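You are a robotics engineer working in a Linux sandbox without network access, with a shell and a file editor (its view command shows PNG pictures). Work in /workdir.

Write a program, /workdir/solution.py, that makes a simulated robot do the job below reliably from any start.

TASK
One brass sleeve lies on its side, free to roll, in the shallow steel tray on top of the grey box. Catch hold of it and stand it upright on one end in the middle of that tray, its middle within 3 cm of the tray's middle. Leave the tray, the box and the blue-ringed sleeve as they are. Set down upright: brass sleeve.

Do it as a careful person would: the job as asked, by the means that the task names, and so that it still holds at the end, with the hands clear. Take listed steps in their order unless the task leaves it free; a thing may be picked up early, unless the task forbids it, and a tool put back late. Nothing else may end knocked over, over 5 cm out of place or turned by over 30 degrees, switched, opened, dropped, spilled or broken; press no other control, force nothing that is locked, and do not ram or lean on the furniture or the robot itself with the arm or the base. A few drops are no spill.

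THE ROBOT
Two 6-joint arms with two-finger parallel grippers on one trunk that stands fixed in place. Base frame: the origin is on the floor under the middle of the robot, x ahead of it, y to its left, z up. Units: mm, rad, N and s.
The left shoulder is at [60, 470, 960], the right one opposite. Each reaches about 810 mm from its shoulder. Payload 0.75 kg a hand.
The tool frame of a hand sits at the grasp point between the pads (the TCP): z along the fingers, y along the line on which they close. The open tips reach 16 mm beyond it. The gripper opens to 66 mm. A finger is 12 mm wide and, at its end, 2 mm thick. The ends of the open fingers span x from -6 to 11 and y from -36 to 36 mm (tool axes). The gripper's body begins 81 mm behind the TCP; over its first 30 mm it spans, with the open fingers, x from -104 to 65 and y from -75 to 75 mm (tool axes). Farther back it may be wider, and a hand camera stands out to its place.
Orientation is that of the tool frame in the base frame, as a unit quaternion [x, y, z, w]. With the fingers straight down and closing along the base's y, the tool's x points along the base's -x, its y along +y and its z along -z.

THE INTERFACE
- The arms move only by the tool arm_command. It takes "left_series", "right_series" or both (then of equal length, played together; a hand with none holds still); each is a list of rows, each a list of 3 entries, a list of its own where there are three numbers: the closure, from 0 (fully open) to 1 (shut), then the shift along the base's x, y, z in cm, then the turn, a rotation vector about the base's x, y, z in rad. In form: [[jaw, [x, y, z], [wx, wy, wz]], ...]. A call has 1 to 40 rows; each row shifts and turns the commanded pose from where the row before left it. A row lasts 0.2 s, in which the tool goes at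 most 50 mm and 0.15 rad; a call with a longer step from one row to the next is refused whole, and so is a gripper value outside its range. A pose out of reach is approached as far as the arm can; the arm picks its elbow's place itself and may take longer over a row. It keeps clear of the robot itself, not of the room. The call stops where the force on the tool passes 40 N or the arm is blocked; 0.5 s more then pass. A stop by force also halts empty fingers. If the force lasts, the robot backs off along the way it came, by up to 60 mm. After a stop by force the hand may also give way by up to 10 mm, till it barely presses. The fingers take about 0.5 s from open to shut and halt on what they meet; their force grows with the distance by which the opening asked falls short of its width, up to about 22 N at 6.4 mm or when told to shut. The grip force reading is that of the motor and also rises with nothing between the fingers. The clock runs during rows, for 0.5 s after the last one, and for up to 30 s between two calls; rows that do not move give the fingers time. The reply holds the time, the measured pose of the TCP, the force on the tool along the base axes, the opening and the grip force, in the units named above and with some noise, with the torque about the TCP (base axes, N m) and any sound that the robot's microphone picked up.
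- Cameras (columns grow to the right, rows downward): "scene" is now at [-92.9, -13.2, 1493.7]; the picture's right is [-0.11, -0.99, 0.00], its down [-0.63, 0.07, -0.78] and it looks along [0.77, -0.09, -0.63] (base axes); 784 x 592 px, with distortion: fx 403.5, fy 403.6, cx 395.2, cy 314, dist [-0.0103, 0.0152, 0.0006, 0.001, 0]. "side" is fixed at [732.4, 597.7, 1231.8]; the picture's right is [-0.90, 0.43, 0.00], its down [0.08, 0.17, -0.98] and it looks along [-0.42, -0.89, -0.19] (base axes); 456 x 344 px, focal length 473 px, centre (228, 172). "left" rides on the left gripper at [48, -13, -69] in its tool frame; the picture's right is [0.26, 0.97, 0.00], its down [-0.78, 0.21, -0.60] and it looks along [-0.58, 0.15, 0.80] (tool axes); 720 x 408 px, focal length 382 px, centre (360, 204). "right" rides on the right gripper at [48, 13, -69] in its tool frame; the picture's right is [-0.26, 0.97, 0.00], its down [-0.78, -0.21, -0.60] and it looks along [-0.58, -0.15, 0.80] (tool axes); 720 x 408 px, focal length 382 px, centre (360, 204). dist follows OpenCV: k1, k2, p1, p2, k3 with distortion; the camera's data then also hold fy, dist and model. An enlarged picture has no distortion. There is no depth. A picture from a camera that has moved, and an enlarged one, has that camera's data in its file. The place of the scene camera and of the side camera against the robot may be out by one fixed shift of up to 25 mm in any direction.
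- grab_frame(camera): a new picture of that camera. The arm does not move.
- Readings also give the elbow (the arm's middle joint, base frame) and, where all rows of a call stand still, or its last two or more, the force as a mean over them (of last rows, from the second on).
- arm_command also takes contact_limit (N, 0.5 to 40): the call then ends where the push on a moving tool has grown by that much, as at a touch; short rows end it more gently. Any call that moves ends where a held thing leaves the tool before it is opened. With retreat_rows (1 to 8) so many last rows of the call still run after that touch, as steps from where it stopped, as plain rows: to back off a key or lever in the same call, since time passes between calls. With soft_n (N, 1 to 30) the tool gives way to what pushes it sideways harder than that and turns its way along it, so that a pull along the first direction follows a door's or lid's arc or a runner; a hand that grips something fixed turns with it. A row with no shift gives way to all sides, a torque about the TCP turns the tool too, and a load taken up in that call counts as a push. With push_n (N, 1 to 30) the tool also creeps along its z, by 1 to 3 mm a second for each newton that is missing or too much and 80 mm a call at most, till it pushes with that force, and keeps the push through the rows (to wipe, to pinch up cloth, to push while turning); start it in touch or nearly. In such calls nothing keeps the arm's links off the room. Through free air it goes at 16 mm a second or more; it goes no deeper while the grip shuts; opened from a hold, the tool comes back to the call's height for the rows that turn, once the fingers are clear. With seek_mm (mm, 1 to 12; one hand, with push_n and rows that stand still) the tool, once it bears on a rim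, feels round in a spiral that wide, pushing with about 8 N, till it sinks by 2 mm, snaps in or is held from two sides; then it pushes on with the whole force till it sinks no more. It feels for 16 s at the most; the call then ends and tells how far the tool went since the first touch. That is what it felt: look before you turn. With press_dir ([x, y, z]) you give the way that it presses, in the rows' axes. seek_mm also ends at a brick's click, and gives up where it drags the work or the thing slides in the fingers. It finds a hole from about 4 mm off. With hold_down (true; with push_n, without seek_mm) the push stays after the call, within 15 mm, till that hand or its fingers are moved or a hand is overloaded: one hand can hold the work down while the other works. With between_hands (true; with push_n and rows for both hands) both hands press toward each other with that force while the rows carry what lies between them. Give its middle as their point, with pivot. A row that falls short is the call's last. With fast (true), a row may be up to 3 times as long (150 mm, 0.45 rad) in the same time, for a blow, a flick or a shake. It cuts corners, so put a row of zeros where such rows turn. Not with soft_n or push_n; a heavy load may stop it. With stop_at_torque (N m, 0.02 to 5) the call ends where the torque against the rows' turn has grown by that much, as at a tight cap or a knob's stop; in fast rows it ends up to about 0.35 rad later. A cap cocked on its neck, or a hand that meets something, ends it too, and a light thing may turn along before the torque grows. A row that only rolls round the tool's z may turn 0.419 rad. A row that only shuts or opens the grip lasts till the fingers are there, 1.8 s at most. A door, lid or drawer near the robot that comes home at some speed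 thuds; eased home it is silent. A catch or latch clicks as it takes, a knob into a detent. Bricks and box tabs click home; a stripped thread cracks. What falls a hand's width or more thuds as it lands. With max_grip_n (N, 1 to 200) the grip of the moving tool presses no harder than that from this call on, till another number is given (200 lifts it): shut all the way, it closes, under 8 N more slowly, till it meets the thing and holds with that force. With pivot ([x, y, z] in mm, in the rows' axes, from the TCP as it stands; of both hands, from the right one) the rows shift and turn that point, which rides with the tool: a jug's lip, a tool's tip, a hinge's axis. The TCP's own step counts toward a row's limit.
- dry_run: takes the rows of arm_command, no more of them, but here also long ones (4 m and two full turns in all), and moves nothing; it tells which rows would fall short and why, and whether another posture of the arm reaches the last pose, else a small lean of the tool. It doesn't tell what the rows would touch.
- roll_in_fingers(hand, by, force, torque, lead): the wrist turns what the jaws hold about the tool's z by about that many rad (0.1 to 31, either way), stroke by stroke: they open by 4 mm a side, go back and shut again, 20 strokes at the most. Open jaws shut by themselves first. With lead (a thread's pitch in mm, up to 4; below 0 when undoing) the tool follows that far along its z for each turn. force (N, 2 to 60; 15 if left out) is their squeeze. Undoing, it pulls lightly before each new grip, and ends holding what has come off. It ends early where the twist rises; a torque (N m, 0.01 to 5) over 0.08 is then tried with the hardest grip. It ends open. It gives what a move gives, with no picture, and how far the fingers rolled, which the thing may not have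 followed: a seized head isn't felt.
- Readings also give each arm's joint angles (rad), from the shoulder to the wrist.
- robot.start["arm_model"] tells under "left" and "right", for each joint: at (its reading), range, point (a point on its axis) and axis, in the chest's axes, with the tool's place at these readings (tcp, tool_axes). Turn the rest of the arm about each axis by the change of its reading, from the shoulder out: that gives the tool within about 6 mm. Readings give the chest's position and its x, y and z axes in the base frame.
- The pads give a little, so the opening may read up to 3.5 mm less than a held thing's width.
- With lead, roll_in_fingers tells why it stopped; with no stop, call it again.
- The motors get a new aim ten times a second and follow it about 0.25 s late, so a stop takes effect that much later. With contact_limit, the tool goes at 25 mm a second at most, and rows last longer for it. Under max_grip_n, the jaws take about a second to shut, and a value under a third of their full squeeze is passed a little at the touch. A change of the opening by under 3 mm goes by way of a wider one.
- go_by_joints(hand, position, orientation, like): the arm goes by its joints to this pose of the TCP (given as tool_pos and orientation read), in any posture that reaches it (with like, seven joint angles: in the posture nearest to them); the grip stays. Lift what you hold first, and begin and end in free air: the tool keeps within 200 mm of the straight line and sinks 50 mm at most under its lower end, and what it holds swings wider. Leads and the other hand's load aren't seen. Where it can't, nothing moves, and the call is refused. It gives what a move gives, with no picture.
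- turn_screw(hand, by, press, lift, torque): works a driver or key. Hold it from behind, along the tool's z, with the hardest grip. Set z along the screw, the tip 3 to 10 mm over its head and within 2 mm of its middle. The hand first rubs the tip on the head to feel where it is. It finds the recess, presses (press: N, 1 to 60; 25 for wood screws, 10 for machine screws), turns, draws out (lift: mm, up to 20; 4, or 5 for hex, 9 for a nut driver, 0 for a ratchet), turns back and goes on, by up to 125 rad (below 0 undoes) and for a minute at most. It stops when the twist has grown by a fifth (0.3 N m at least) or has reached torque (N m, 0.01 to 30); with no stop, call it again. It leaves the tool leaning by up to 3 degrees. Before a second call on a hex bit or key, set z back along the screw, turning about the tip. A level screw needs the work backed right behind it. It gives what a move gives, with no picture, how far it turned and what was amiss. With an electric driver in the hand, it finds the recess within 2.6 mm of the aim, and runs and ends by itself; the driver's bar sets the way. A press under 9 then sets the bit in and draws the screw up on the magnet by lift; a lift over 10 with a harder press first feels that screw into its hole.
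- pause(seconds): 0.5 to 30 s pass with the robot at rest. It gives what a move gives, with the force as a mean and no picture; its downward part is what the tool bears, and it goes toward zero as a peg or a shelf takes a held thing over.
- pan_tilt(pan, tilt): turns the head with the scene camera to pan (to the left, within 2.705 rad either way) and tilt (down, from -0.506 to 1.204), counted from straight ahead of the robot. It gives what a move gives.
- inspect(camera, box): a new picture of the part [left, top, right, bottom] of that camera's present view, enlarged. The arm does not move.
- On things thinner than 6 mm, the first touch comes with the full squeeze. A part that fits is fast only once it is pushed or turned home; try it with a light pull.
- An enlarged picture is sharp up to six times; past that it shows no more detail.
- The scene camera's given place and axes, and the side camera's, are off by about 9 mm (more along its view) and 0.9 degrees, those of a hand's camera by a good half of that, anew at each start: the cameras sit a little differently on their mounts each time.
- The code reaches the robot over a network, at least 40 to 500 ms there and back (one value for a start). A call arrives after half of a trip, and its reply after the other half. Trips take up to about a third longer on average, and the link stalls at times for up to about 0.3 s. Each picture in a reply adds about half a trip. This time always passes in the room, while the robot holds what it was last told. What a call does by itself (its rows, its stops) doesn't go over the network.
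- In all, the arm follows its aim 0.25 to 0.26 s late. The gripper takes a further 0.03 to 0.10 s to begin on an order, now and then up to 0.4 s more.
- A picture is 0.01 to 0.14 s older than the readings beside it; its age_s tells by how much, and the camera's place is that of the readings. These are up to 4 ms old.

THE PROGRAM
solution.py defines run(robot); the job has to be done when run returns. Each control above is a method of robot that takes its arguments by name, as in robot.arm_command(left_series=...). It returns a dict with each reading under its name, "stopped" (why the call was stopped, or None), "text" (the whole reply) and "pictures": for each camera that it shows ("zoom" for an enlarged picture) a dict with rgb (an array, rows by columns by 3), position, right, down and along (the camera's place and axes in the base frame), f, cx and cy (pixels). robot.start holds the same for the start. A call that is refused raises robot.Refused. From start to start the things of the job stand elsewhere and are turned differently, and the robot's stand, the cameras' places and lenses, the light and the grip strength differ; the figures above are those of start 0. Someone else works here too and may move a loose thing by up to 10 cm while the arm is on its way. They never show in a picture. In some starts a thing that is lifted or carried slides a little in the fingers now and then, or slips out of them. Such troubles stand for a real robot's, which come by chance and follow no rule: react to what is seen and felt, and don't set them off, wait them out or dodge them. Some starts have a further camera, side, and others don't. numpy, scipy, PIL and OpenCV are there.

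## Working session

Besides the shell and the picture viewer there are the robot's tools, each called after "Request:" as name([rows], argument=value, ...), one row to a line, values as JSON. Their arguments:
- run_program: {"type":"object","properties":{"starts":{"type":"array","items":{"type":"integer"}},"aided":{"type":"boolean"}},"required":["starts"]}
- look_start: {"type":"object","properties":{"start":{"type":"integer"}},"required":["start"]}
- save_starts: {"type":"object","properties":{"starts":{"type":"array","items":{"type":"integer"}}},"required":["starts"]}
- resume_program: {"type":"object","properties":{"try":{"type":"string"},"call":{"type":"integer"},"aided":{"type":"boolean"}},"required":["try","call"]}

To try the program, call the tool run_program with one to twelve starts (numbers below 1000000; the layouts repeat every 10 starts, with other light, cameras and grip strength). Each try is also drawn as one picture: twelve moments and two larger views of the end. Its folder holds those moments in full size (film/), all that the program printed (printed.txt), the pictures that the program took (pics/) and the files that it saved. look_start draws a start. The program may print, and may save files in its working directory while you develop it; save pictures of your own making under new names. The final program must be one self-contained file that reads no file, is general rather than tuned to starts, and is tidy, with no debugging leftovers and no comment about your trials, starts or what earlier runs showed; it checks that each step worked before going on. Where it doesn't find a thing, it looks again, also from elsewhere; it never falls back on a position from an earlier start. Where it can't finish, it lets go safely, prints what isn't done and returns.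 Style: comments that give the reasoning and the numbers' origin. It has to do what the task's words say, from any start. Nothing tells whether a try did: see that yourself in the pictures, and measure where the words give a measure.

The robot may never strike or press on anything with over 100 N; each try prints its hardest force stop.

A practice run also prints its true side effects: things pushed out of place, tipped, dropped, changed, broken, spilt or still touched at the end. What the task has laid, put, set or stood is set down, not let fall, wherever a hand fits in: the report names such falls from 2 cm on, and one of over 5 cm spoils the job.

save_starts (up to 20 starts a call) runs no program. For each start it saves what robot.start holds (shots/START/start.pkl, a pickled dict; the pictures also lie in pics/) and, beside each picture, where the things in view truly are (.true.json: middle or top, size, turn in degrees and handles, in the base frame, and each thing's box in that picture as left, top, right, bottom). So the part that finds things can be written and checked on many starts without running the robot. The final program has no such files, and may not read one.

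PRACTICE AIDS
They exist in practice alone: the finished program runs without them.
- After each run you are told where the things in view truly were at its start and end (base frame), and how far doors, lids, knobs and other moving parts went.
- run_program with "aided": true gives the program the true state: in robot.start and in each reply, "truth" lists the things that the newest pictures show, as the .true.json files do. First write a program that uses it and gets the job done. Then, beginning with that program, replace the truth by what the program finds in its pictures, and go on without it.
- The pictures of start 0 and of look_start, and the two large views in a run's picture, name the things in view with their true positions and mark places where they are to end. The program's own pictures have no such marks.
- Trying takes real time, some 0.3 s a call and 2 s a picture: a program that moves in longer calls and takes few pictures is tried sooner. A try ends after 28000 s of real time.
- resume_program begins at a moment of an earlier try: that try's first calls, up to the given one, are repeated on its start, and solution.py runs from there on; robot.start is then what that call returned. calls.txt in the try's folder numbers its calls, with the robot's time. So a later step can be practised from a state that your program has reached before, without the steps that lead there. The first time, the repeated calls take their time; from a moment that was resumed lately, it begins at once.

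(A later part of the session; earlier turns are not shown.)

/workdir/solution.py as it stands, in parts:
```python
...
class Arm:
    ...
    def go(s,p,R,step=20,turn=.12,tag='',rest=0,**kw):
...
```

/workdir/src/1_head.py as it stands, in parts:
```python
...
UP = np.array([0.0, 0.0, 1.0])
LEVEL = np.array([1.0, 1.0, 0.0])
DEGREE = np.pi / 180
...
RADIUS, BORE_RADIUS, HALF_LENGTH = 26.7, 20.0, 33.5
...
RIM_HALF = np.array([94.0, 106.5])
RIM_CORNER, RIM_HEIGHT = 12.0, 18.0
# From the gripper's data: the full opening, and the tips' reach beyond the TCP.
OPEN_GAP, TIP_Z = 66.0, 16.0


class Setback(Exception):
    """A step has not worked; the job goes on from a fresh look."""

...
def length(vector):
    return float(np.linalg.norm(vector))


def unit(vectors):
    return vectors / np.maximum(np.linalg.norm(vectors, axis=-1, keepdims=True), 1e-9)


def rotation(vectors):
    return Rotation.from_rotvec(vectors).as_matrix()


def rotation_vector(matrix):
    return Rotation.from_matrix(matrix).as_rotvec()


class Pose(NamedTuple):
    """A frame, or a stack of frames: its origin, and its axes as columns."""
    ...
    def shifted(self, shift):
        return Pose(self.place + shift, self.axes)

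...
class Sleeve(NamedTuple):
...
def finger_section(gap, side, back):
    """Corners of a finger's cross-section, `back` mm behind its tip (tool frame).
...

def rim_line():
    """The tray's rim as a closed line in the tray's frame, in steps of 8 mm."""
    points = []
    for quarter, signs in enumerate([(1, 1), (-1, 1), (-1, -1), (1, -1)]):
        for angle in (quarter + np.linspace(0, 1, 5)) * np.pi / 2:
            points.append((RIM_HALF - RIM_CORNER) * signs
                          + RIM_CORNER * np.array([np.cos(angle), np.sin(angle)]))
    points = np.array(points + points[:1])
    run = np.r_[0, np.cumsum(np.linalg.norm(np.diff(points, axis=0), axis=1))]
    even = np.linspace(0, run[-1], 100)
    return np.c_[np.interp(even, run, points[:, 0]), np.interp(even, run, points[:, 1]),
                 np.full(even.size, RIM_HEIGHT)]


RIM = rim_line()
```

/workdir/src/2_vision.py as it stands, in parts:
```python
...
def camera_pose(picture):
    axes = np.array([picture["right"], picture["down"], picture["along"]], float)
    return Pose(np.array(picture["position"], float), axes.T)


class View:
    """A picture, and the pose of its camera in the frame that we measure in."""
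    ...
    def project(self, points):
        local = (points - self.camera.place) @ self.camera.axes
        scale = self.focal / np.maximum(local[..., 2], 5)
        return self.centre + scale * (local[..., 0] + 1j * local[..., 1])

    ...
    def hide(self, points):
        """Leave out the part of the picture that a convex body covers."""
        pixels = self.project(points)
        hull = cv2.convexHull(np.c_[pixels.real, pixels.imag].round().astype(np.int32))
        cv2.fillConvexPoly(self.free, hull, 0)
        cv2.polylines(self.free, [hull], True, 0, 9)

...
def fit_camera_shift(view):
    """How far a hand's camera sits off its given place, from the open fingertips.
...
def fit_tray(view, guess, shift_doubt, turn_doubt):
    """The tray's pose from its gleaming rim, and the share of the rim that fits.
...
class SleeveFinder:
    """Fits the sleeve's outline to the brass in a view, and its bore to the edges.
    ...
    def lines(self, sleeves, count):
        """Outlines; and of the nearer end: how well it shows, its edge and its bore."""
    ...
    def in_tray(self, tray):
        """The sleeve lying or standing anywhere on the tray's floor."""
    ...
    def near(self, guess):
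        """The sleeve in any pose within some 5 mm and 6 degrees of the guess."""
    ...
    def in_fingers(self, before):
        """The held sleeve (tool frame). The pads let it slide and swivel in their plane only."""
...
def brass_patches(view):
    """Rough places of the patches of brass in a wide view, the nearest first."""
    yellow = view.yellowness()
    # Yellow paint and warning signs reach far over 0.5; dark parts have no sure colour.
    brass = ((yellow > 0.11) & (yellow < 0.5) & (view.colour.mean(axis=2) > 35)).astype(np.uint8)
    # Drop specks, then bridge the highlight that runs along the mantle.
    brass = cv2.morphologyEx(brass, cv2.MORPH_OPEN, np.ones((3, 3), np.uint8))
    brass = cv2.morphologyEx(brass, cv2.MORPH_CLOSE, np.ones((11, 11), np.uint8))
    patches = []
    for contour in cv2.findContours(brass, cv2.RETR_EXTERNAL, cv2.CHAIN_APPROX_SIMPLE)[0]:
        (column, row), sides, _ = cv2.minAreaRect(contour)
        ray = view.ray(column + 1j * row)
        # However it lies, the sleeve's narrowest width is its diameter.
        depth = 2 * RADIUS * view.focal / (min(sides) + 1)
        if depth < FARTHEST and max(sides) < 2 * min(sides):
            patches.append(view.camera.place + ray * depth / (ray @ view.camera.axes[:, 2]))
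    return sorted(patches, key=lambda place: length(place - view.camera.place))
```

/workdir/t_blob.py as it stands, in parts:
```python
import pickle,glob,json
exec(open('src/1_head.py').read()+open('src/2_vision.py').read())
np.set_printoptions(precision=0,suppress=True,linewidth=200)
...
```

```bash
cd /workdir && python - <<'EOF'
s=open('src/2_vision.py').read()
s=s.replace('''        # However it lies, the sleeve's narrowest width is its diameter.
        depth = 2 * RADIUS * view.focal / (min(sides) + 1)
        if depth < FARTHEST and max(sides) < 2 * min(sides):
''','''        # However it lies, the sleeve's narrowest width is its diameter. Its
        # flanks mirror the grey tray, which takes a pixel off either side.
        depth = 2 * RADIUS * view.focal / (min(sides) + 2.5)
        if max(sides) < 2.5 * min(sides):
''')
open('src/2_vision.py','w').write(s)
EOF
cat > src/3_arm.py <<'EOF'
# ------------------------------------------------------------------ moving

SHOULDER, ELBOW, WRIST, ROLL = 1, 2, 4, 5

# Lengths of a row, which lasts 0.2 s.
BRISK, CAREFUL, SLOW = 30.0, 10.0, 4.0


class Arm:
    """One arm with its hand and camera, steered by its joints.

    The joints are soft and stick, so the aim of each leads it by a little. Every
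    move keeps that lead, and the readings tell what is left to correct. The
    shoulder sticks most (0.03 to 0.05 rad, or 2 to 3 cm of height at the hand),
    so the fine moves leave it where it is.
    """

    def __init__(self, robot, side):
        self.robot, self.side = robot, side
        start = robot.start
        model = {key: np.array(value) for key, value in start["arm_model"][side].items()}
        chest = Pose(np.array(start["chest position"]), np.array(start["chest axes"]).T)
        self.real = np.linalg.norm(model["axis"], axis=1) > 0.5  # One of the seven is a filler.
        self.first_joints = model["at"][self.real]
        self.first_pose = chest.outward(Pose(model["tcp"], model["tool_axes"].T))
        self.pivots = chest.carry(model["point"][self.real])
        self.hinges = model["axis"][self.real] @ chest.axes.T

        upper_arm, forearm = np.diff(self.pivots[[SHOULDER, ELBOW, WRIST]], axis=0)
        self.span = length(upper_arm) + length(forearm)
        self.hand_length = length(self.first_pose.place - self.pivots[WRIST])
        # Elbow and wrist stay 0.25 rad short of straight, where the posture could flip.
        self.low, self.high = model["range"][self.real].T
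        self.low[ELBOW] = self.first_joints[ELBOW] - np.arccos(unit(upper_arm) @ unit(forearm)) + 0.25
        self.low[WRIST] = 0.25

        tool = Pose(np.array(start[side + "_tool_pos"]),
                    Rotation.from_quat(start[side + "_orientation"]).as_matrix())
        self.given_mount = self.mount = tool.inward(camera_pose(start["pictures"][side]))
        self.skew = np.eye(3)  # Turns the tool's axes as read into the true ones.
        self.closure, self.holding, self.parked = 0, False, False
        self.read(start)
        self.aim, self.lead = self.joints, np.zeros(6)

    def read(self, reply):
        self.joints = np.array(reply[self.side + "_joint angles"])[self.real]
        self.opening = reply[self.side + "_opening"]

    @property
    def pose(self):
        return self.forward(self.joints)

    def forward(self, joints):
        place, axes = self.first_pose
        turns = rotation(self.hinges * (joints - self.first_joints)[:, None])
        for pivot, turn in zip(self.pivots[::-1], turns[::-1]):
            place, axes = pivot + turn @ (place - pivot), turn @ axes
        return Pose(place, self.skew @ axes)

    def stretch(self, pose):
        """The share of its span that the arm needs for this pose of the tool."""
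        wrist = pose.place - self.hand_length * pose.axes[:, 2] @ self.skew
        return length(wrist - self.pivots[SHOULDER]) / self.span

    def solve(self, goal, seed, keep_shoulder=False):
        """The joints that come nearest to the goal; its place counts before its slope."""
        free = [joint for joint in range(ROLL) if joint != SHOULDER or not keep_shoulder]
        joints = np.clip(seed, self.low + 1e-3, self.high - 1e-3)

        def miss(values):
            joints[free] = values
            pose = self.forward(joints)
            return np.r_[pose.place - goal.place, 20 * (pose.axes[:, 2] - goal.axes[:, 2])]

        joints[free] = least_squares(miss, joints[free], xtol=1e-4,
                                     bounds=(self.low[free], self.high[free])).x
        joints[ROLL] = 0
        x, y, _ = goal.axes[:, 0] @ self.forward(joints).axes
        joints[ROLL] = np.arctan2(y, x) * np.sign(self.hinges[ROLL] @ self.first_pose.axes[:, 2])
        return np.clip(joints, self.low, self.high)

    def command(self, rows):
        """Play the rows; tell whether all of them ran."""
        for first in range(0, len(rows), 40):
            reply = self.robot.arm_command(**{self.side + "_series": rows[first:first + 40]})
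            self.read(reply)
            if reply["stopped"]:
                self.aim = self.joints  # After a stop, rows count from where the arm is.
            if self.holding and self.opening < LEAST_GRIP:
                self.holding = False
                raise Setback("the sleeve slipped out of the fingers")
            if reply["stopped"]:
                return False
        return True

    def row(self, shift=np.zeros(3), turn=np.zeros(3)):
        return [self.closure, (shift / 10).tolist(), (turn @ self.skew).tolist()]

    def straight_way(self, target):
        """Joints on the way to the target joints that keep the TCP on a straight line."""
        begin, change = self.pose.place, target - self.joints
        shift = self.forward(target).place - begin
        count = int(max(length(shift) / 30, np.abs(change).max() / 0.25)) + 1
        for part in np.arange(1, count) / count:
            seed = self.joints + part * change
            yield self.solve(Pose(begin + part * shift, self.forward(seed).axes), seed,
                             keep_shoulder=self.holding or abs(change[SHOULDER]) < 0.1)
        yield target

    def travel(self, target, pace):
        """Go to these joints. Friction alone can read as 40 N, so a stop is tried twice more."""
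        for _ in range(3):
            aims = [self.aim] + [joints + self.lead for joints in self.straight_way(target)]
            poses = [self.forward(aim) for aim in aims]
            rows = []
            for before, after in zip(poses, poses[1:]):
                shift, turn = after.place - before.place, rotation_vector(after.axes @ before.axes.T)
                count = int(max(length(shift) / pace, length(turn) / 0.14)) + 1
                rows += [self.row(shift / count, turn / count)] * count
            self.aim, self.parked = aims[-1], False
            if self.command(rows + [self.row()]):
                self.lead = self.aim - self.joints
                return
        raise Setback(f"the {self.side} arm is blocked")

    def nudge(self, goal, pace):
        self.travel(self.solve(goal, self.joints, keep_shoulder=True), pace)

    def settle(self, goal, pace, tolerance):
        """Nudge the tool till it reads within the tolerance of the goal."""
        for _ in range(6):
            if length(self.pose.place - goal.place) < tolerance:
                return
            self.nudge(goal, pace)
        if length(self.pose.place - goal.place) > tolerance + 5:
            raise Setback(f"the {self.side} hand does not get to its goal")

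    def reach(self, goal, pace, tolerance):
        self.travel(self.solve(goal, self.joints), pace)
        self.settle(goal, pace, tolerance)

    def park(self):
        """Go beside the head camera's view of the bench, at the height the hands start at."""
        if not self.parked:
            place = np.array([270, 290 * np.sign(self.pivots[SHOULDER, 1]), 1140])
            self.reach(Pose(place, np.diag([-1.0, 1.0, -1.0])), BRISK, 40)
            self.parked = True

    def set_jaws(self, *closures):
        """Step the jaws through these closures, then give them 0.6 s to come to rest."""
        rows = []
        for self.closure in closures:
            rows.append(self.row())
        self.command(rows + [self.row()] * 3)

    def picture(self):
        return self.robot.grab_frame(camera=self.side)["pictures"][self.side]

    def view(self, picture, tool):
        """The hand camera's view without the fingers, in a frame where the tool has this pose."""
        view = View(picture, tool.outward(self.mount))
        for side in (1, -1):
            view.hide(tool.carry(finger(self.opening, side)))
        return view
EOF
cat > src/4_plan.py <<'EOF'
# ---------------------------------------------------------------- planning

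# The pads take the sleeve this far from its middle, toward the end that is to be
# on top. Its weight (5.5 N) then swivels it toward upright, if at all.
GRIP_OFFSET = 10.0

# Height of the carried sleeve's middle over the tray's floor. Tilted, it reaches
# 43 mm below its middle; the rest is room for the arm's sag.
CARRY_HEIGHT = 58.0


def hand_axes(heading, slope, lean=0.0):
    """Fingers along the heading and sloping down, camera on top; then leant about the heading."""
    down = rotation(heading * lean) @ -UP
    z = np.cos(slope) * heading + np.sin(slope) * down
    x = np.sin(slope) * heading - np.cos(slope) * down
    return np.c_[x, np.cross(z, x), z]


class Grip(NamedTuple):
    heading: np.ndarray
    slope: float
    lean: float

    def pose(self, sleeve, standoff=0.0):
        """The tool's pose on this sleeve, or so far back along the way to it."""
        if sleeve.upright:
            heading, place = self.heading, sleeve.middle + GRIP_OFFSET * UP
        else:
            heading = unit(sleeve.axis * LEVEL) * np.sign(sleeve.axis @ self.heading)
            place = sleeve.middle - GRIP_OFFSET * heading
        # Coming in at 60 degrees, the hand clears the rim and keeps the sleeve in sight.
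        way = hand_axes(heading, 60 * DEGREE, self.lean)[:, 2]
        return Pose(place - standoff * way, hand_axes(heading, self.slope, self.lean))


def clearance(pose, tray):
    """How near the hand comes to the tray. All outside the rim counts as being as high as it."""
    points = tray.inward(pose).carry(HAND)
    inside = (RIM_HALF - 2 - np.abs(points[:, :2])).min(axis=1)
    above = points[:, 2] - RIM_HEIGHT
    to_rim = np.where((inside > 0) & (above > 0), np.hypot(inside, above), np.maximum(inside, above))
    return min(to_rim.min(), points[:, 2].min())


def strain(arm, pose, tray):
    """A cost that rises as the hand nears the tray and the arm nears its full span.

    It is 0 with 8 mm and 5 % to spare, and 25 with no room or 1 % to spare. The
    span is taken 25 mm higher up, since the sleeve is to be carried there.
    """
    tight = max(8 - clearance(pose, tray), 0) / 1.6
    stretched = max(arm.stretch(pose.shifted(25 * UP)) - 0.95, 0) / 0.008
    return tight ** 2 + stretched ** 2


def standing_pose(held, tray, heading, tilt=0.0):
    """The tool's pose that stands the held sleeve in the tray's middle, leaning by the tilt."""
    down = held.axis if held.axis[2] > 0 else -held.axis
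    ahead = unit(np.array([0, 0, 1]) - down[2] * down)
    across = np.cross(-UP, heading)
    axes = (rotation(across * tilt) @ np.c_[heading, across, -UP]
            @ np.array([ahead, np.cross(down, ahead), down]))
    sleeve = Sleeve(axes @ held.middle, axes @ held.axis)
    return Pose(tray.place - sleeve.middle * LEVEL - sleeve.bottom * UP, axes)


def outward_heading(arm, place):
    """The heading that takes the hand farthest: straight away from its shoulder."""
    return unit((place - arm.pivots[SHOULDER]) * LEVEL)


def choose_grip(arms, tray, sleeve):
    """The arm and grip that serve best both to take the sleeve and to set it down."""
    options = []
    for arm in arms:
        if sleeve.upright:
            headings = rotation(np.outer([-0.7, -0.45, 0.45, 0.7], UP)) @ outward_heading(arm, sleeve.middle)
            leans, best_slope = [0.0], 35 * DEGREE
        else:
            headings = np.outer([1, -1], unit(sleeve.axis * LEVEL))
            leans, best_slope = np.arange(-24, 25, 3) * DEGREE, 48 * DEGREE
        for grip in itertools.starmap(Grip, itertools.product(headings, np.arange(27, 64, 3) * DEGREE, leans)):
            taking = grip.pose(sleeve)
            standing = standing_pose(taking.inward(sleeve), tray, outward_heading(arm, tray.place))
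            cost = (strain(arm, taking, tray) + min(strain(arm, standing, tray), 25)
                    + ((grip.slope - best_slope) ** 2 + grip.lean ** 2) / (8 * DEGREE) ** 2)
            if clearance(taking, tray) > -1 and arm.stretch(taking) < 0.99:
                options.append((cost, arm, grip))
    for _, arm, grip in sorted(options, key=lambda option: option[0]):
        # The wrist must have some roll left for the corrections on the way.
        if abs(arm.solve(grip.pose(sleeve), arm.joints)[ROLL]) < arm.high[ROLL] - 0.2:
            return arm, grip
    raise Setback("neither hand can grip the sleeve where it lies")


def choose_stand(arm, tray, held):
    """The tool's pose for setting the held sleeve down, and the joints that hold it over there.

    The sleeve is round, so the hand may point any way. It points as nearly
    outward as it can without the shoulder having to turn back under the load.
    """
    outward = outward_heading(arm, tray.place)
    # If the sleeve has swivelled too far to be held upright, it is set down
    # leaning; it rights itself from any tilt under atan(26.7 / 33.5) = 38 degrees.
    tilt = min(np.arange(-50, 51, 2) * DEGREE, key=lambda tilt: (
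        (tilt / (5 * DEGREE)) ** 2 + strain(arm, standing_pose(held, tray, outward, tilt), tray)))
    present_side = np.copysign(1, np.cross(outward, arm.pose.axes[:, 2])[2])
    choice, joints = None, arm.joints
    for swing in np.arange(0, 80, 3) * DEGREE:
        pose = standing_pose(held, tray, rotation(present_side * swing * UP) @ outward, tilt)
        pose = pose.shifted((tray.place[2] + CARRY_HEIGHT - pose.outward(held).middle[2]) * UP)
        if choice and arm.stretch(pose) > 0.985:
            break
        joints = arm.solve(pose, joints)
        choice = pose
        if joints[SHOULDER] > arm.joints[SHOULDER] - 0.005:
            break
    return choice
EOF
cat > src/5_job.py <<'EOF'
# ----------------------------------------------------------------- the job

# The task allows 30 mm; the head camera tells the sleeve's place in the tray to 4 mm.
ALLOWED_OFFSET = 24.0

# A fit counts from this share of its model's lines; right ones reach 0.45 to 0.7.
LEAST_SHARE = 0.3

# Pan and tilt of the head: at the bench ahead, then nearer, farther and to either side.
HEAD_POSES = (0.0, 0.68), (0.0, 0.95), (0.0, 0.45), (0.5, 0.75), (-0.5, 0.75)

ATTEMPTS = 8


def level(tray):
    """The tray stands level, so the tilt that a camera sees is that camera's error."""
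    x = unit(tray.axes[:, 0] * LEVEL)
    return Pose(tray.place, np.c_[x, np.cross(UP, x), UP])


def zoom(robot, wide, place):
    """The head camera's enlarged view of all the tray, if the sleeve at this place is in it."""
    pixel = wide.project(place)
    half = 205 * wide.focal / ((place - wide.camera.place) @ wide.camera.axes[:, 2])
    box = np.array([pixel.real, pixel.imag] * 2) + half * np.array([-1, -0.75, 1, 0.75])
    box = np.clip(box, 0, wide.light.shape[::-1] * 2).astype(int).tolist()
    picture = robot.inspect(camera="scene", box=box)["pictures"]["zoom"]
    return View(picture, camera_pose(picture))


def survey(robot, arms):
    """The tray and the sleeve by the head camera. Other brass has no tray around it."""
    for pan, tilt in HEAD_POSES:
        robot.pan_tilt(pan=pan, tilt=tilt)
        picture = robot.grab_frame(camera="scene")["pictures"]["scene"]
        wide = View(picture, camera_pose(picture))
        for place in brass_patches(wide):
            # A patch's distance is good to some 15 cm; the arms reach 81 cm.
            if all(length(place - arm.pivots[SHOULDER]) > 960 or place[2] > arm.pose.place[2]
                   for arm in arms):
                continue
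            view = zoom(robot, wide, place)
            tray, share = fit_tray(view, Pose(place - RADIUS * UP, np.eye(3)),
                                   [45, 30, 60], [0.012, 0.012, 0.3])
            if share < LEAST_SHARE:
                continue
            finder = SleeveFinder(view)
            sleeve = finder.in_tray(tray)
            if finder.share(sleeve) > LEAST_SHARE:
                return level(tray), level(tray).outward(tray.inward(sleeve))
    raise Setback("the head camera finds no tray with a sleeve in it")


def look_over(arm, tray):
    """Measure the tray and the sleeve anew with the hand's camera, in this arm's terms.

    From 150 mm up and 125 mm back, with the fingers 20 degrees down, the camera
    sees the whole tray. The level rim also shows how the hand is truly turned.
    """
    heading = unit(tray.place * LEVEL)
    arm.reach(Pose(tray.place + 150 * UP - 125 * heading, hand_axes(heading, 20 * DEGREE)), BRISK, 15)
    picture = arm.picture()
    shift, share = fit_camera_shift(View(picture, arm.given_mount))
    if share > LEAST_SHARE:
        arm.mount = arm.given_mount.shifted(shift)
    view = arm.view(picture, arm.pose)
    seen, share = fit_tray(view, tray, [16, 16, 16], [0.05] * 3)
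    finder = SleeveFinder(view)
    sleeve = finder.in_tray(seen)
    if min(share, finder.share(sleeve)) < LEAST_SHARE:
        raise Setback(f"the {arm.side} hand's camera does not find the sleeve in the tray")
    turn = tray.axes @ seen.axes.T
    arm.skew = turn @ arm.skew
    tray = Pose(arm.pose.place + turn @ (seen.place - arm.pose.place), tray.axes)
    return tray, tray.outward(seen.inward(sleeve))


def check_unmoved(before, now):
    """The sleeve may have rolled a little; past 20 mm or 15 degrees it needs another grip."""
    if length(now.middle - before.middle) > 20 or abs(now.axis @ before.axis) < np.cos(15 * DEGREE):
        raise Setback("the sleeve has moved")


def take(arm, grip, first_seen):
    """Close in on the sleeve by sight and grip it; return where it lay.

    The hand goes on to the next standoff only when a look confirms the one
    before, so it follows a sleeve that rolls. The open fingers pass 6 mm from
    it on either side, and the pads hold well within 4 mm of the right depth.
    """
    sleeve = first_seen
    for standoff, pace, tolerance in (75, BRISK, 8.0), (45, CAREFUL, 3.0), (1, SLOW, 2.0):
        for look in range(6):
            move = arm.settle if look or standoff < 45 else arm.reach
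            move(grip.pose(sleeve, standoff), pace, tolerance)
            finder = SleeveFinder(arm.view(arm.picture(), arm.pose))
            expected, sleeve = sleeve, finder.near(sleeve)
            if finder.share(sleeve) < LEAST_SHARE:
                raise Setback("the sleeve is no longer where it was")
            check_unmoved(first_seen, sleeve)
            if length(sleeve.middle - expected.middle) < tolerance:
                break
        else:
            raise Setback("the sleeve does not keep still")
    # The pads meet the sleeve at a closure of 0.19; shut, they press with all their force.
    arm.set_jaws(0.08, 0.16, 0.24, 1)
    if abs(arm.opening - 2 * RADIUS) > 3.5:
        raise Setback(f"the fingers shut to {arm.opening:.0f} mm, not on the sleeve's diameter")
    arm.holding = True
    return sleeve


def look_in_hand(arm, held):
    """How the sleeve sits in the fingers now (tool frame)."""
    finder = SleeveFinder(arm.view(arm.picture(), Pose(np.zeros(3), np.eye(3))))
    seen = finder.in_fingers(held)
    return seen if finder.share(seen) > LEAST_SHARE else held


def carry(arm, tray, held):
    """Lift the sleeve and hold it upright over the tray's middle; return how it is held."""
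    rise = tray.place[2] + CARRY_HEIGHT - arm.pose.outward(held).middle[2]
    # Edging 5 mm toward the middle keeps the sleeve from dragging on the tray's wall.
    inward = unit((tray.place - arm.pose.place) * LEVEL)
    arm.settle(arm.pose.shifted(rise * UP + 5 * inward), CAREFUL, 4)
    for _ in range(4):
        expected, held = held, look_in_hand(arm, held)
        goal = choose_stand(arm, tray, held)
        now, wanted = arm.pose.outward(held), goal.outward(held)
        if length(now.middle - wanted.middle) < 8 and abs(now.axis @ wanted.axis) > np.cos(5 * DEGREE):
            break
        if abs(arm.solve(goal, arm.joints)[SHOULDER] - arm.joints[SHOULDER]) > 0.02:
            arm.reach(goal, CAREFUL, 4)
        else:
            arm.nudge(goal, CAREFUL)
            arm.settle(goal, CAREFUL, 4)
    return held


def set_down(arm, gap):
    """Lower the sleeve till the tray bears it, about `gap` mm down, and let go.

    Friction drowns the force reading, but the height tells: the hand stops
    sinking. Three more steps of 4 mm then take the load's sag out of the arm.
    Well above the floor it takes six, as sticking joints stall the hand too.
    """
    top, stalled = arm.pose, 0
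    for _ in range(int(gap / 4) + 16):
        depth = top.place[2] - arm.pose.place[2]
        arm.nudge(top.shifted(-(depth + 4) * UP), SLOW)
        stalled = stalled + 1 if top.place[2] - arm.pose.place[2] < depth + 1.5 else 0
        if stalled >= (3 if depth > gap - 10 else 6):
            break
    arm.holding = False
    arm.set_jaws(0.24, 0.16, 0.08, 0)


def withdraw(arm):
    """Let go of the sleeve, if it is held, and get clear: up first, then back."""
    if arm.parked:
        return
    if arm.holding:
        set_down(arm, CARRY_HEIGHT - HALF_LENGTH)
    arm.nudge(arm.pose.shifted(25 * UP), CAREFUL)
    arm.reach(arm.pose.shifted(20 * UP - 70 * arm.pose.axes[:, 2]), CAREFUL, 30)
    arm.park()
    if arm.closure:
        arm.set_jaws(0)


def stand_up(arms, surveyed_tray, surveyed_sleeve):
    arm, grip = choose_grip(arms, surveyed_tray, surveyed_sleeve)
    tray, sleeve = look_over(arm, surveyed_tray)
    _, grip = choose_grip([arm], tray, sleeve)
    sleeve = take(arm, grip, sleeve)
    # Seen from close by, the sleeve gives the floor's height best.
    floor = sleeve.middle[2] - (HALF_LENGTH if sleeve.upright else RADIUS)
    tray = tray.shifted((floor - tray.place[2]) * UP)
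    held = carry(arm, tray, arm.pose.inward(sleeve))
    set_down(arm, arm.pose.outward(held).bottom - floor)


def run(robot):
    arms = [Arm(robot, side) for side in ("left", "right")]
    trouble = None
    for attempts_left in range(ATTEMPTS, -1, -1):
        try:
            for arm in arms:
                withdraw(arm) if attempts_left < ATTEMPTS else arm.park()
            tray, sleeve = survey(robot, arms)
            offset = length((sleeve.middle - tray.place) * LEVEL)
            trouble = f"the sleeve {'stands' if sleeve.upright else 'lies'} {offset:.0f} mm from the tray's middle"
            if sleeve.upright and offset < ALLOWED_OFFSET:
                print(f"Done: {trouble}.")
                return
            if attempts_left:
                stand_up(arms, tray, sleeve)
        except (Setback, robot.Refused) as setback:
            trouble = str(setback)
            print(f"Setback: {trouble}.")
    print(f"Not done: the sleeve does not stand in the tray's middle ({trouble}).")
EOF
python - <<'EOF'
s=open('/workdir/src/1_head.py').read()
s=s.replace('''def rim_line():''','''def finger(gap, side):
    return np.vstack([finger_section(gap, side, back) for back in range(0, 71, 5)])


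def rim_line():''')
s=s.replace('''RIM = rim_line()
''','''RIM = rim_line()

# What of a hand may meet the tray (tool frame): the fingers, open and on the
# sleeve; then the corners of their rails, of the camera and of the housing.
HAND = np.vstack([finger(gap, side) for gap in (OPEN_GAP, 2 * RADIUS) for side in (1, -1)]
                 + [[x, side * y, z] for side in (1, -1) for x, y, z in (
                     (30, 75, -81), (-30, 75, -81), (58, 25, -61), (68, 25, -79),
                     (-105, 21, -96), (-117, 21, -122))])
''')
s=s.replace('''OPEN_GAP, TIP_Z = 66.0, 16.0
''','''OPEN_GAP, TIP_Z = 66.0, 16.0

# The opening may read 3.5 mm less than what is held; below that the sleeve is gone.
LEAST_GRIP = 2 * RADIUS - 5
''')
open('/workdir/src/1_head.py','w').write(s)
EOF
cat > dev.py <<'EOF'


# ================= development harness (never part of the final file)
import pickle, sys, time, traceback
np.set_printoptions(precision=1, suppress=True, linewidth=220)
class _Robot:
    def __init__(s, r): s.r=r; s.start=r.start; s.Refused=r.Refused; s.T={}; s.last=r.start; s.n=0; s.note(r.start); s.pics=[]
    def note(s, rep):
        for t in rep.get('truth') or []: s.T[t['name']]=t
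    def __getattr__(s, name):
        def call(**kw):
            rep=getattr(s.r,name)(**kw); s.n+=1; s.note(rep)
            if 'left_tool_pos' in rep: s.last=rep
            return rep
        return call
    def sleeve(s):
        t=s.T.get('brass sleeve')
        if not t: return None
        y,k=np.radians(t['yaw']+90),np.radians(t['tilt'])
        return Sleeve(np.array(t['centre'],float),np.array([np.cos(y)*np.sin(k),np.sin(y)*np.sin(k),np.cos(k)]))
    def tray(s):
        t=s.T.get('blank tray'); return np.array(t['top'],float) if t else np.zeros(3)
_R=None;_LOG=[]
def _where():
    names=[f.name for f in traceback.extract_stack()]
    return '/'.join(n for n in names if n in('park','survey','look_over','take','carry','set_down','withdraw','settle','set_jaws','free_it','roll_clear'))
def _wrap(owner,name,after):
    f=getattr(owner,name) if not isinstance(owner,dict) else owner[name]
    def g(*a,**k):
        t0=time.process_time(); r=f(*a,**k); after(r,time.process_time()-t0,*a,**k); return r
    if isinstance(owner,dict): owner[name]=g
    else: setattr(owner,name,g)
def _f3(v): return '['+' '.join('%.3f'%x for x in v)+']'
def _read(r,dt,arm,reply):
    if not hasattr(arm,'aim'): return
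    snd=[l for l in reply['text'].split('\n') if 'sound' in l or 'hear' in l]
    print(f"{_R.n:3d} {reply['time']:5.1f} {arm.side[0]} {_where():22s}",arm.pose.place,'miss',arm.pose.place-arm.forward(arm.aim-arm.lead).place,'q',_f3(arm.joints),'lead',(1000*(arm.aim-arm.joints)).round().astype(int),'F%.0f'%length(reply[arm.side+'_ft_force']),'o',arm.opening,reply['stopped'] or '',*snd)
_wrap(Arm,'read',_read)
def _view(r,dt,v,picture,camera): v.rgb=np.array(picture['rgb']); v.picture=picture; v.n=_R.n
_wrap(View,'__init__',_view)
def _draw(v,paths,col):
    for p in paths: cv2.polylines(v.rgb,[(np.c_[p.real,p.imag].clip(-9e3,9e3)*8).round().astype(np.int32)],False,col,1,cv2.LINE_AA,3)
    cv2.imwrite('fit_%03d.jpg'%v.n,v.rgb[...,::-1])
def _keep(kind,v,arg,res):
    _LOG.append(dict(kind=kind,n=v.n,where=_where(),picture=v.picture,camera=tuple(v.camera),free=v.free>0,arg=arg,res=res,truth=dict(_R.T)))
def _tray(r,dt,v,guess,*d):
    _draw(v,[v.project(r[0].carry(RIM))],(0,255,0)); _keep('tray',v,(tuple(guess),d),(tuple(r[0]),r[1]))
    print(f'    @{v.n} TRAY',r[0].place,'err',r[0].place-_R.tray(),'turn',np.degrees(rotation_vector(r[0].axes)),'share %.2f'%r[1],'%.1fs'%dt)
_wrap(globals(),'fit_tray',_tray)
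_wrap(globals(),'fit_camera_shift',lambda r,dt,v:print('    CAM',r[0],'share %.2f'%r[1]))
_ARM=[None]
_wrap(Arm,'picture',lambda r,dt,arm:_ARM.__setitem__(0,arm))
def _sl(kind):
    def after(s,dt,F,arg):
        o,e,a,b=F.lines(Sleeve(s.middle[None],s.axis[None]),30); _draw(F.view,[o[0]]+([a[0],b[0]] if e[0] else []),(255,0,0)); _keep(kind,F.view,tuple(arg),tuple(s))
        t=_R.sleeve(); x=''
        w=_ARM[0].pose.outward(s) if kind=='in_fingers' else s
        if kind=='in_fingers': x='swivel %.0f'%np.degrees(np.arctan2(s.axis[0],s.axis[2]))
        if kind=='near': x=f'tool {_ARM[0].pose.inward(s).middle} drift {s.middle-arg.middle}'
        if kind=='in_tray': x=f'rel {arg.inward(s).middle}'+(f' relerr {arg.inward(s).middle-(t.middle-_R.tray())}' if t else '')
        print(f'    @{F.view.n} {kind.upper()}',s.middle,'tilt %.0f yaw %.0f'%(w.tilt/DEGREE,(np.degrees(np.arctan2(w.axis[1],w.axis[0]))+90)%180-90),x,'share %.2f'%F.share(s),
              f'TRUE {t.middle-_R.tray()} tilt {t.tilt/DEGREE:.0f} err {w.middle-t.middle}' if t else '','%.1fs'%dt)
    return after
for _k in('in_tray','near','in_fingers'): _wrap(SleeveFinder,_k,_sl(_k))
_wrap(globals(),'choose_grip',lambda r,dt,arms,tray,sl:print('    GRIP',r[0].side,'heading %.0f slope %.0f lean %.0f clear %.1f stretch %.3f'%(np.degrees(np.arctan2(r[1].heading[1],r[1].heading[0])),r[1].slope/DEGREE,r[1].lean/DEGREE,clearance(r[1].pose(sl),tray),r[0].stretch(r[1].pose(sl))),'%.1fs'%dt))
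_wrap(globals(),'choose_stand',lambda r,dt,arm,tray,held:print('    STAND',r.place,'heading %.0f slope %.0f tilt %.0f stretch %.3f'%(np.degrees(np.arctan2(r.axes[1,2],r.axes[0,2])),-np.degrees(np.arcsin(r.axes[2,2])),r.outward(held).tilt/DEGREE,arm.stretch(r)),'%.1fs'%dt))
_wrap(globals(),'look_over',lambda r,dt,arm,tray:print('    OVER tray err',r[0].place-_R.tray(),'skew',np.degrees(rotation_vector(arm.skew))))
_run=run
def run(robot):
    global _R
    _R=_Robot(robot)
    try:
        if '_prelude' in globals(): _prelude(_R)
        _run(_R)
    except Exception: traceback.print_exc(file=sys.stdout)
    pickle.dump(_LOG,open('log.pkl','wb'))
    t=_R.sleeve()
    if t: print('END',t.middle-_R.tray(),'tilt',t.tilt/DEGREE)
    print(' '*2000)
EOF
cat > build.py <<'EOF'
import sys,glob
parts=[open(f).read().rstrip('\n')+'\n' for f in sorted(glob.glob('src/*.py'))]
text='\n\n'.join(parts)+''.join(open(f).read() for f in sys.argv[1:])
compile(text,'solution.py','exec');open('solution.py','w').write(text);print(len(text.split('\n')),'lines')
EOF
python build.py dev.py && cat > t_plan.py <<'EOF'
import pickle,glob,time
exec('\n'.join(open(f).read() for f in sorted(glob.glob('src/*.py'))))
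np.set_printoptions(precision=2,suppress=True,linewidth=200)
class R: start=pickle.load(open('shots/0/start.pkl','rb'))
arms=[Arm(R,s) for s in('left','right')]
if __name__=='__main__':
  print(arms[0].low,arms[0].span,arms[0].hand_length,arms[0].pose.place,R.start['left_tool_pos'])
  for T in([570,19],[570,0],[470,81],[489,0],[520,-34]):
    tray=Pose(np.r_[T,983.],np.eye(3));sl=Sleeve(tray.place+[-55,0,26.7],np.array([1.,0,0]))
    t0=time.time();arm,g=choose_grip(arms,tray,sl);t1=time.time();q0=arm.joints
    h=unit(tray.place*LEVEL);q=arm.solve(Pose(tray.place+150*UP-125*h,hand_axes(h,20*DEGREE)),q0);print(T,arm.side,g.slope/DEGREE,g.lean/DEGREE,clearance(g.pose(sl),tray),'%.1fs'%(t1-t0));print('  over',q)
    for so in(75,45,0):
        q=arm.solve(g.pose(sl,so),q);print('  ',so,q,'%.3f'%arm.stretch(g.pose(sl,so)))
    arm.joints=q;held=arm.pose.inward(sl);t0=time.time();p=choose_stand(arm,tray,held);print('  stand',arm.solve(p,q),'%.3f'%arm.stretch(p),p.outward(held),'%.1fs'%(time.time()-t0));arm.joints=q0
EOF
python t_plan.py
```

```text
1046 lines
[-3.05 -1.82  0.45 -3.05  0.25 -3.05] 605.8413449113864 199.8142387318781 [ 266.13  114.91 1114.97] [266.4, 115.2, 1114.7]
[570, 19] left 48.0 -6.0 7.582158023683963 0.4s
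  over [ 1.17  0.53  1.01 -1.18  1.24 -1.74]
   75 [ 1.    0.57  0.87 -0.58  1.24 -2.04] 0.944
   45 [ 0.98  0.61  0.89 -0.59  1.18 -2.03] 0.941
   0 [ 0.95  0.68  0.88 -0.59  1.11 -2.01] 0.942
  stand [ 0.8   0.68  0.81 -0.35  0.84  0.46] 0.953 Sleeve(middle=array([ 570.,   19., 1041.]), axis=array([ 0.03, -0.02, -1.  ])) 0.0s
[570, 0] right 51.0 12.0 4.141052008317981 0.4s
  over [ 1.17  0.56  0.94 -1.17  1.22 -1.78]
   75 [ 0.98  0.57  0.85 -0.49  1.2  -2.03] 0.948
   45 [ 0.97  0.62  0.84 -0.49  1.15 -2.02] 0.948
   0 [ 0.94  0.72  0.8  -0.49  1.09 -2.02] 0.954
  stand [ 0.82  0.71  0.78 -0.38  0.79  0.48] 0.958 Sleeve(middle=array([ 570.,    0., 1041.]), axis=array([ 0.03,  0.02, -1.  ])) 0.0s
[470, 81] left 48.0 0.0 9.78318957814978 0.4s
  over [ 1.34  0.33  1.31 -1.23  1.49 -1.52]
   75 [ 1.15  0.23  1.39 -0.7   1.25 -1.86] 0.827
   45 [ 1.12  0.26  1.44 -0.71  1.18 -1.83] 0.814
   0 [ 1.07  0.32  1.48 -0.74  1.07 -1.79] 0.801
  stand [ 0.94  0.32  1.39 -0.72  0.89  1.06] 0.827 Sleeve(middle=array([ 470.,   81., 1041.]), axis=array([-0.,  0., -1.])) 0.1s
[489, 0] left 48.0 0.0 9.78318957814978 0.4s
  over [ 1.33  0.45  1.13 -1.21  1.34 -1.65]
   75 [ 1.18  0.56  0.87 -0.68  1.42 -1.96] 0.944
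   45 [ 1.15  0.58  0.93 -0.68  1.35 -1.93] 0.934
   0 [ 1.12  0.62  0.98 -0.69  1.24 -1.9 ] 0.924
  stand [ 1.    0.63  0.89 -0.65  1.07  0.95] 0.940 Sleeve(middle=array([ 489.,    0., 1041.]), axis=array([-0.,  0., -1.])) 0.1s
[520, -34] right 48.0 0.0 9.78318957814978 0.4s
  over [ 1.26  0.43  1.16 -1.22  1.33 -1.64]
   75 [ 1.1   0.48  1.01 -0.66  1.32 -1.99] 0.918
   45 [ 1.07  0.5   1.06 -0.67  1.25 -1.97] 0.909
   0 [ 1.03  0.56  1.1  -0.68  1.15 -1.94] 0.901
  stand [ 0.9   0.56  1.   -0.6   0.96  0.86] 0.921 Sleeve(middle=array([ 520.,  -34., 1041.]), axis=array([-0., -0., -1.])) 0.1s
```

```bash
cd /workdir && python - <<'EOF'
s=open('src/5_job.py').read()
s=s.replace("move = arm.settle if look or standoff < 45 else arm.reach","move = arm.settle if look else arm.reach")
s=s.replace("    heading = unit(tray.place * LEVEL)\n","    heading = unit(unit(tray.place * LEVEL) + 0.6 * outward_heading(arm, tray.place))\n")
open('src/5_job.py','w').write(s)
EOF
python build.py dev.py; python t_plan.py | grep -A1 over
```

```text
1046 lines
  over [ 1.17  0.53  1.01 -1.18  1.24 -1.74]
   75 [ 1.    0.57  0.87 -0.58  1.24 -2.04] 0.944
--
  over [ 1.17  0.56  0.94 -1.17  1.22 -1.78]
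   75 [ 0.98  0.57  0.85 -0.49  1.2  -2.03] 0.948
--
  over [ 1.34  0.33  1.31 -1.23  1.49 -1.52]
   75 [ 1.15  0.23  1.39 -0.7   1.25 -1.86] 0.827
--
  over [ 1.33  0.45  1.13 -1.21  1.34 -1.65]
   75 [ 1.18  0.56  0.87 -0.68  1.42 -1.96] 0.944
--
  over [ 1.26  0.43  1.16 -1.22  1.33 -1.64]
   75 [ 1.1   0.48  1.01 -0.66  1.32 -1.99] 0.918
```

Request:
run_program(starts=[0,3], aided=true)

```text
start 0: the program ran to its end; ended at 73 s after 40 calls; force stops 0; side effects: none; picture: runs/008_start0/film.png
truly, at the start (base frame, mm): brass sleeve middle [515.0, 19.0, 1010.0], turned -90.0 degrees; blank tray top [570.0, 19.0, 983.0], turned -90.0 degrees; steel tray middle [570.0, 19.0, 990.0], turned -90.0 degrees; box lid middle [570.0, 19.0, 967.0], turned 0.0 degrees; shipping box middle [570.0, 19.0, 911.0], turned 0.0 degrees
truly, at the end (base frame, mm): brass sleeve middle [567.0, 18.0, 1017.0], turned 77.0 degrees; blank tray top [570.0, 19.0, 983.0], turned -90.0 degrees; steel tray middle [570.0, 19.0, 990.0], turned -90.0 degrees; box lid middle [570.0, 19.0, 967.0], turned 0.0 degrees
truly, parts that move: parts scale tare button slides from 0 (shut) to 2 (open) mm: -0 at the start, -0 to -0 on the way, -0 at the end; slide back button slides from 0 (shut) to 4 (open) mm: -0 at the start, -0 to -0 on the way, -0 at the end
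7  70.2 l withdraw/park          [ 268.3  292.5 1151.5] miss [-1.7  2.5 11.5] q [0.668 -0.250 1.531 0.054 1.848 0.698] lead [  5 -16  11  -5   2  -2] F14 o 65.9 
    @40 TRAY [559.1  18.8 985.1] err [-10.9  -0.2   2.1] turn [ 1.2  0.1 -0.5] share 0.57 0.7s
    @40 IN_TRAY [ 558.5   17.2 1018.6] tilt 1 yaw -86 rel [-0.6 -0.9 33.5] relerr [ 2.4  0.1 -0.5] share 0.55 TRUE [-3. -1. 34.] tilt 0 err [-8.5 -0.8  1.6] 0.9s
Done: the sleeve stands 1 mm from the tray's middle.
END [-3. -1. 34.] tilt 0.0

start 3: the program ran to its end; ended at 92 s after 52 calls; force stops 0; side effects: none; picture: runs/008_start3/film.png
truly, at the start (base frame, mm): brass sleeve middle [465.0, -34.0, 1010.0], turned -90.0 degrees; blank tray top [520.0, -34.0, 983.0], turned -90.0 degrees; steel tray middle [520.0, -34.0, 990.0], turned -90.0 degrees; box lid middle [520.0, -34.0, 967.0], turned 0.0 degrees; shipping box middle [520.0, -34.0, 911.0], turned 0.0 degrees; parts scale tare button middle [679.0, -199.0, 869.0], slid to -0.0 (shut 0.0, open 2.0)
truly, at the end (base frame, mm): brass sleeve middle [520.0, -39.0, 1017.0], turned 102.0 degrees; blank tray top [520.0, -34.0, 983.0], turned -90.0 degrees; steel tray middle [520.0, -34.0, 990.0], turned -90.0 degrees; box lid middle [520.0, -34.0, 967.0], turned 0.0 degrees; shipping box middle [520.0, -34.0, 911.0], turned 0.0 degrees
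truly, parts that move: parts scale tare button slides from 0 (shut) to 2 (open) mm: -0 at the start, -0 to -0 on the way, -0 at the end; slide back button slides from 0 (shut) to 4 (open) mm: -0 at the start, -0 to -0 on the way, -0 at the end; slide out button slides from 0 (shut) to 4 (open) mm: -0 at the start, -0 to -0 on the way, -0 at the end; ram back button slides from 0 (shut) to 4 (open) mm: -0 at the start, -0 to -0 on the way, -0 at the end
 
 49  90.9 r withdraw/park          [ 267.1 -290.1 1152. ] miss [-2.9 -0.1 12. ] q [0.627 -0.267 1.550 0.126 1.820 0.712] lead [ -7 -17  20   0  -5 -15] F16 o 66.0 
    @52 TRAY [536.2 -24.1 974.6] err [16.2  9.9 -8.4] turn [ 0.7 -0.8  0.7] share 0.65 0.6s
    @52 IN_TRAY [ 539.   -29.1 1008.1] tilt 1 yaw 41 rel [ 3.2 -4.7 33.5] relerr [ 3.2  0.3 -0.5] share 0.51 TRUE [ 0. -5. 34.] tilt 0 err [19.   9.9 -8.9] 0.8s
Done: the sleeve stands 6 mm from the tray's middle.
END [ 0. -5. 34.] tilt 0.0
```

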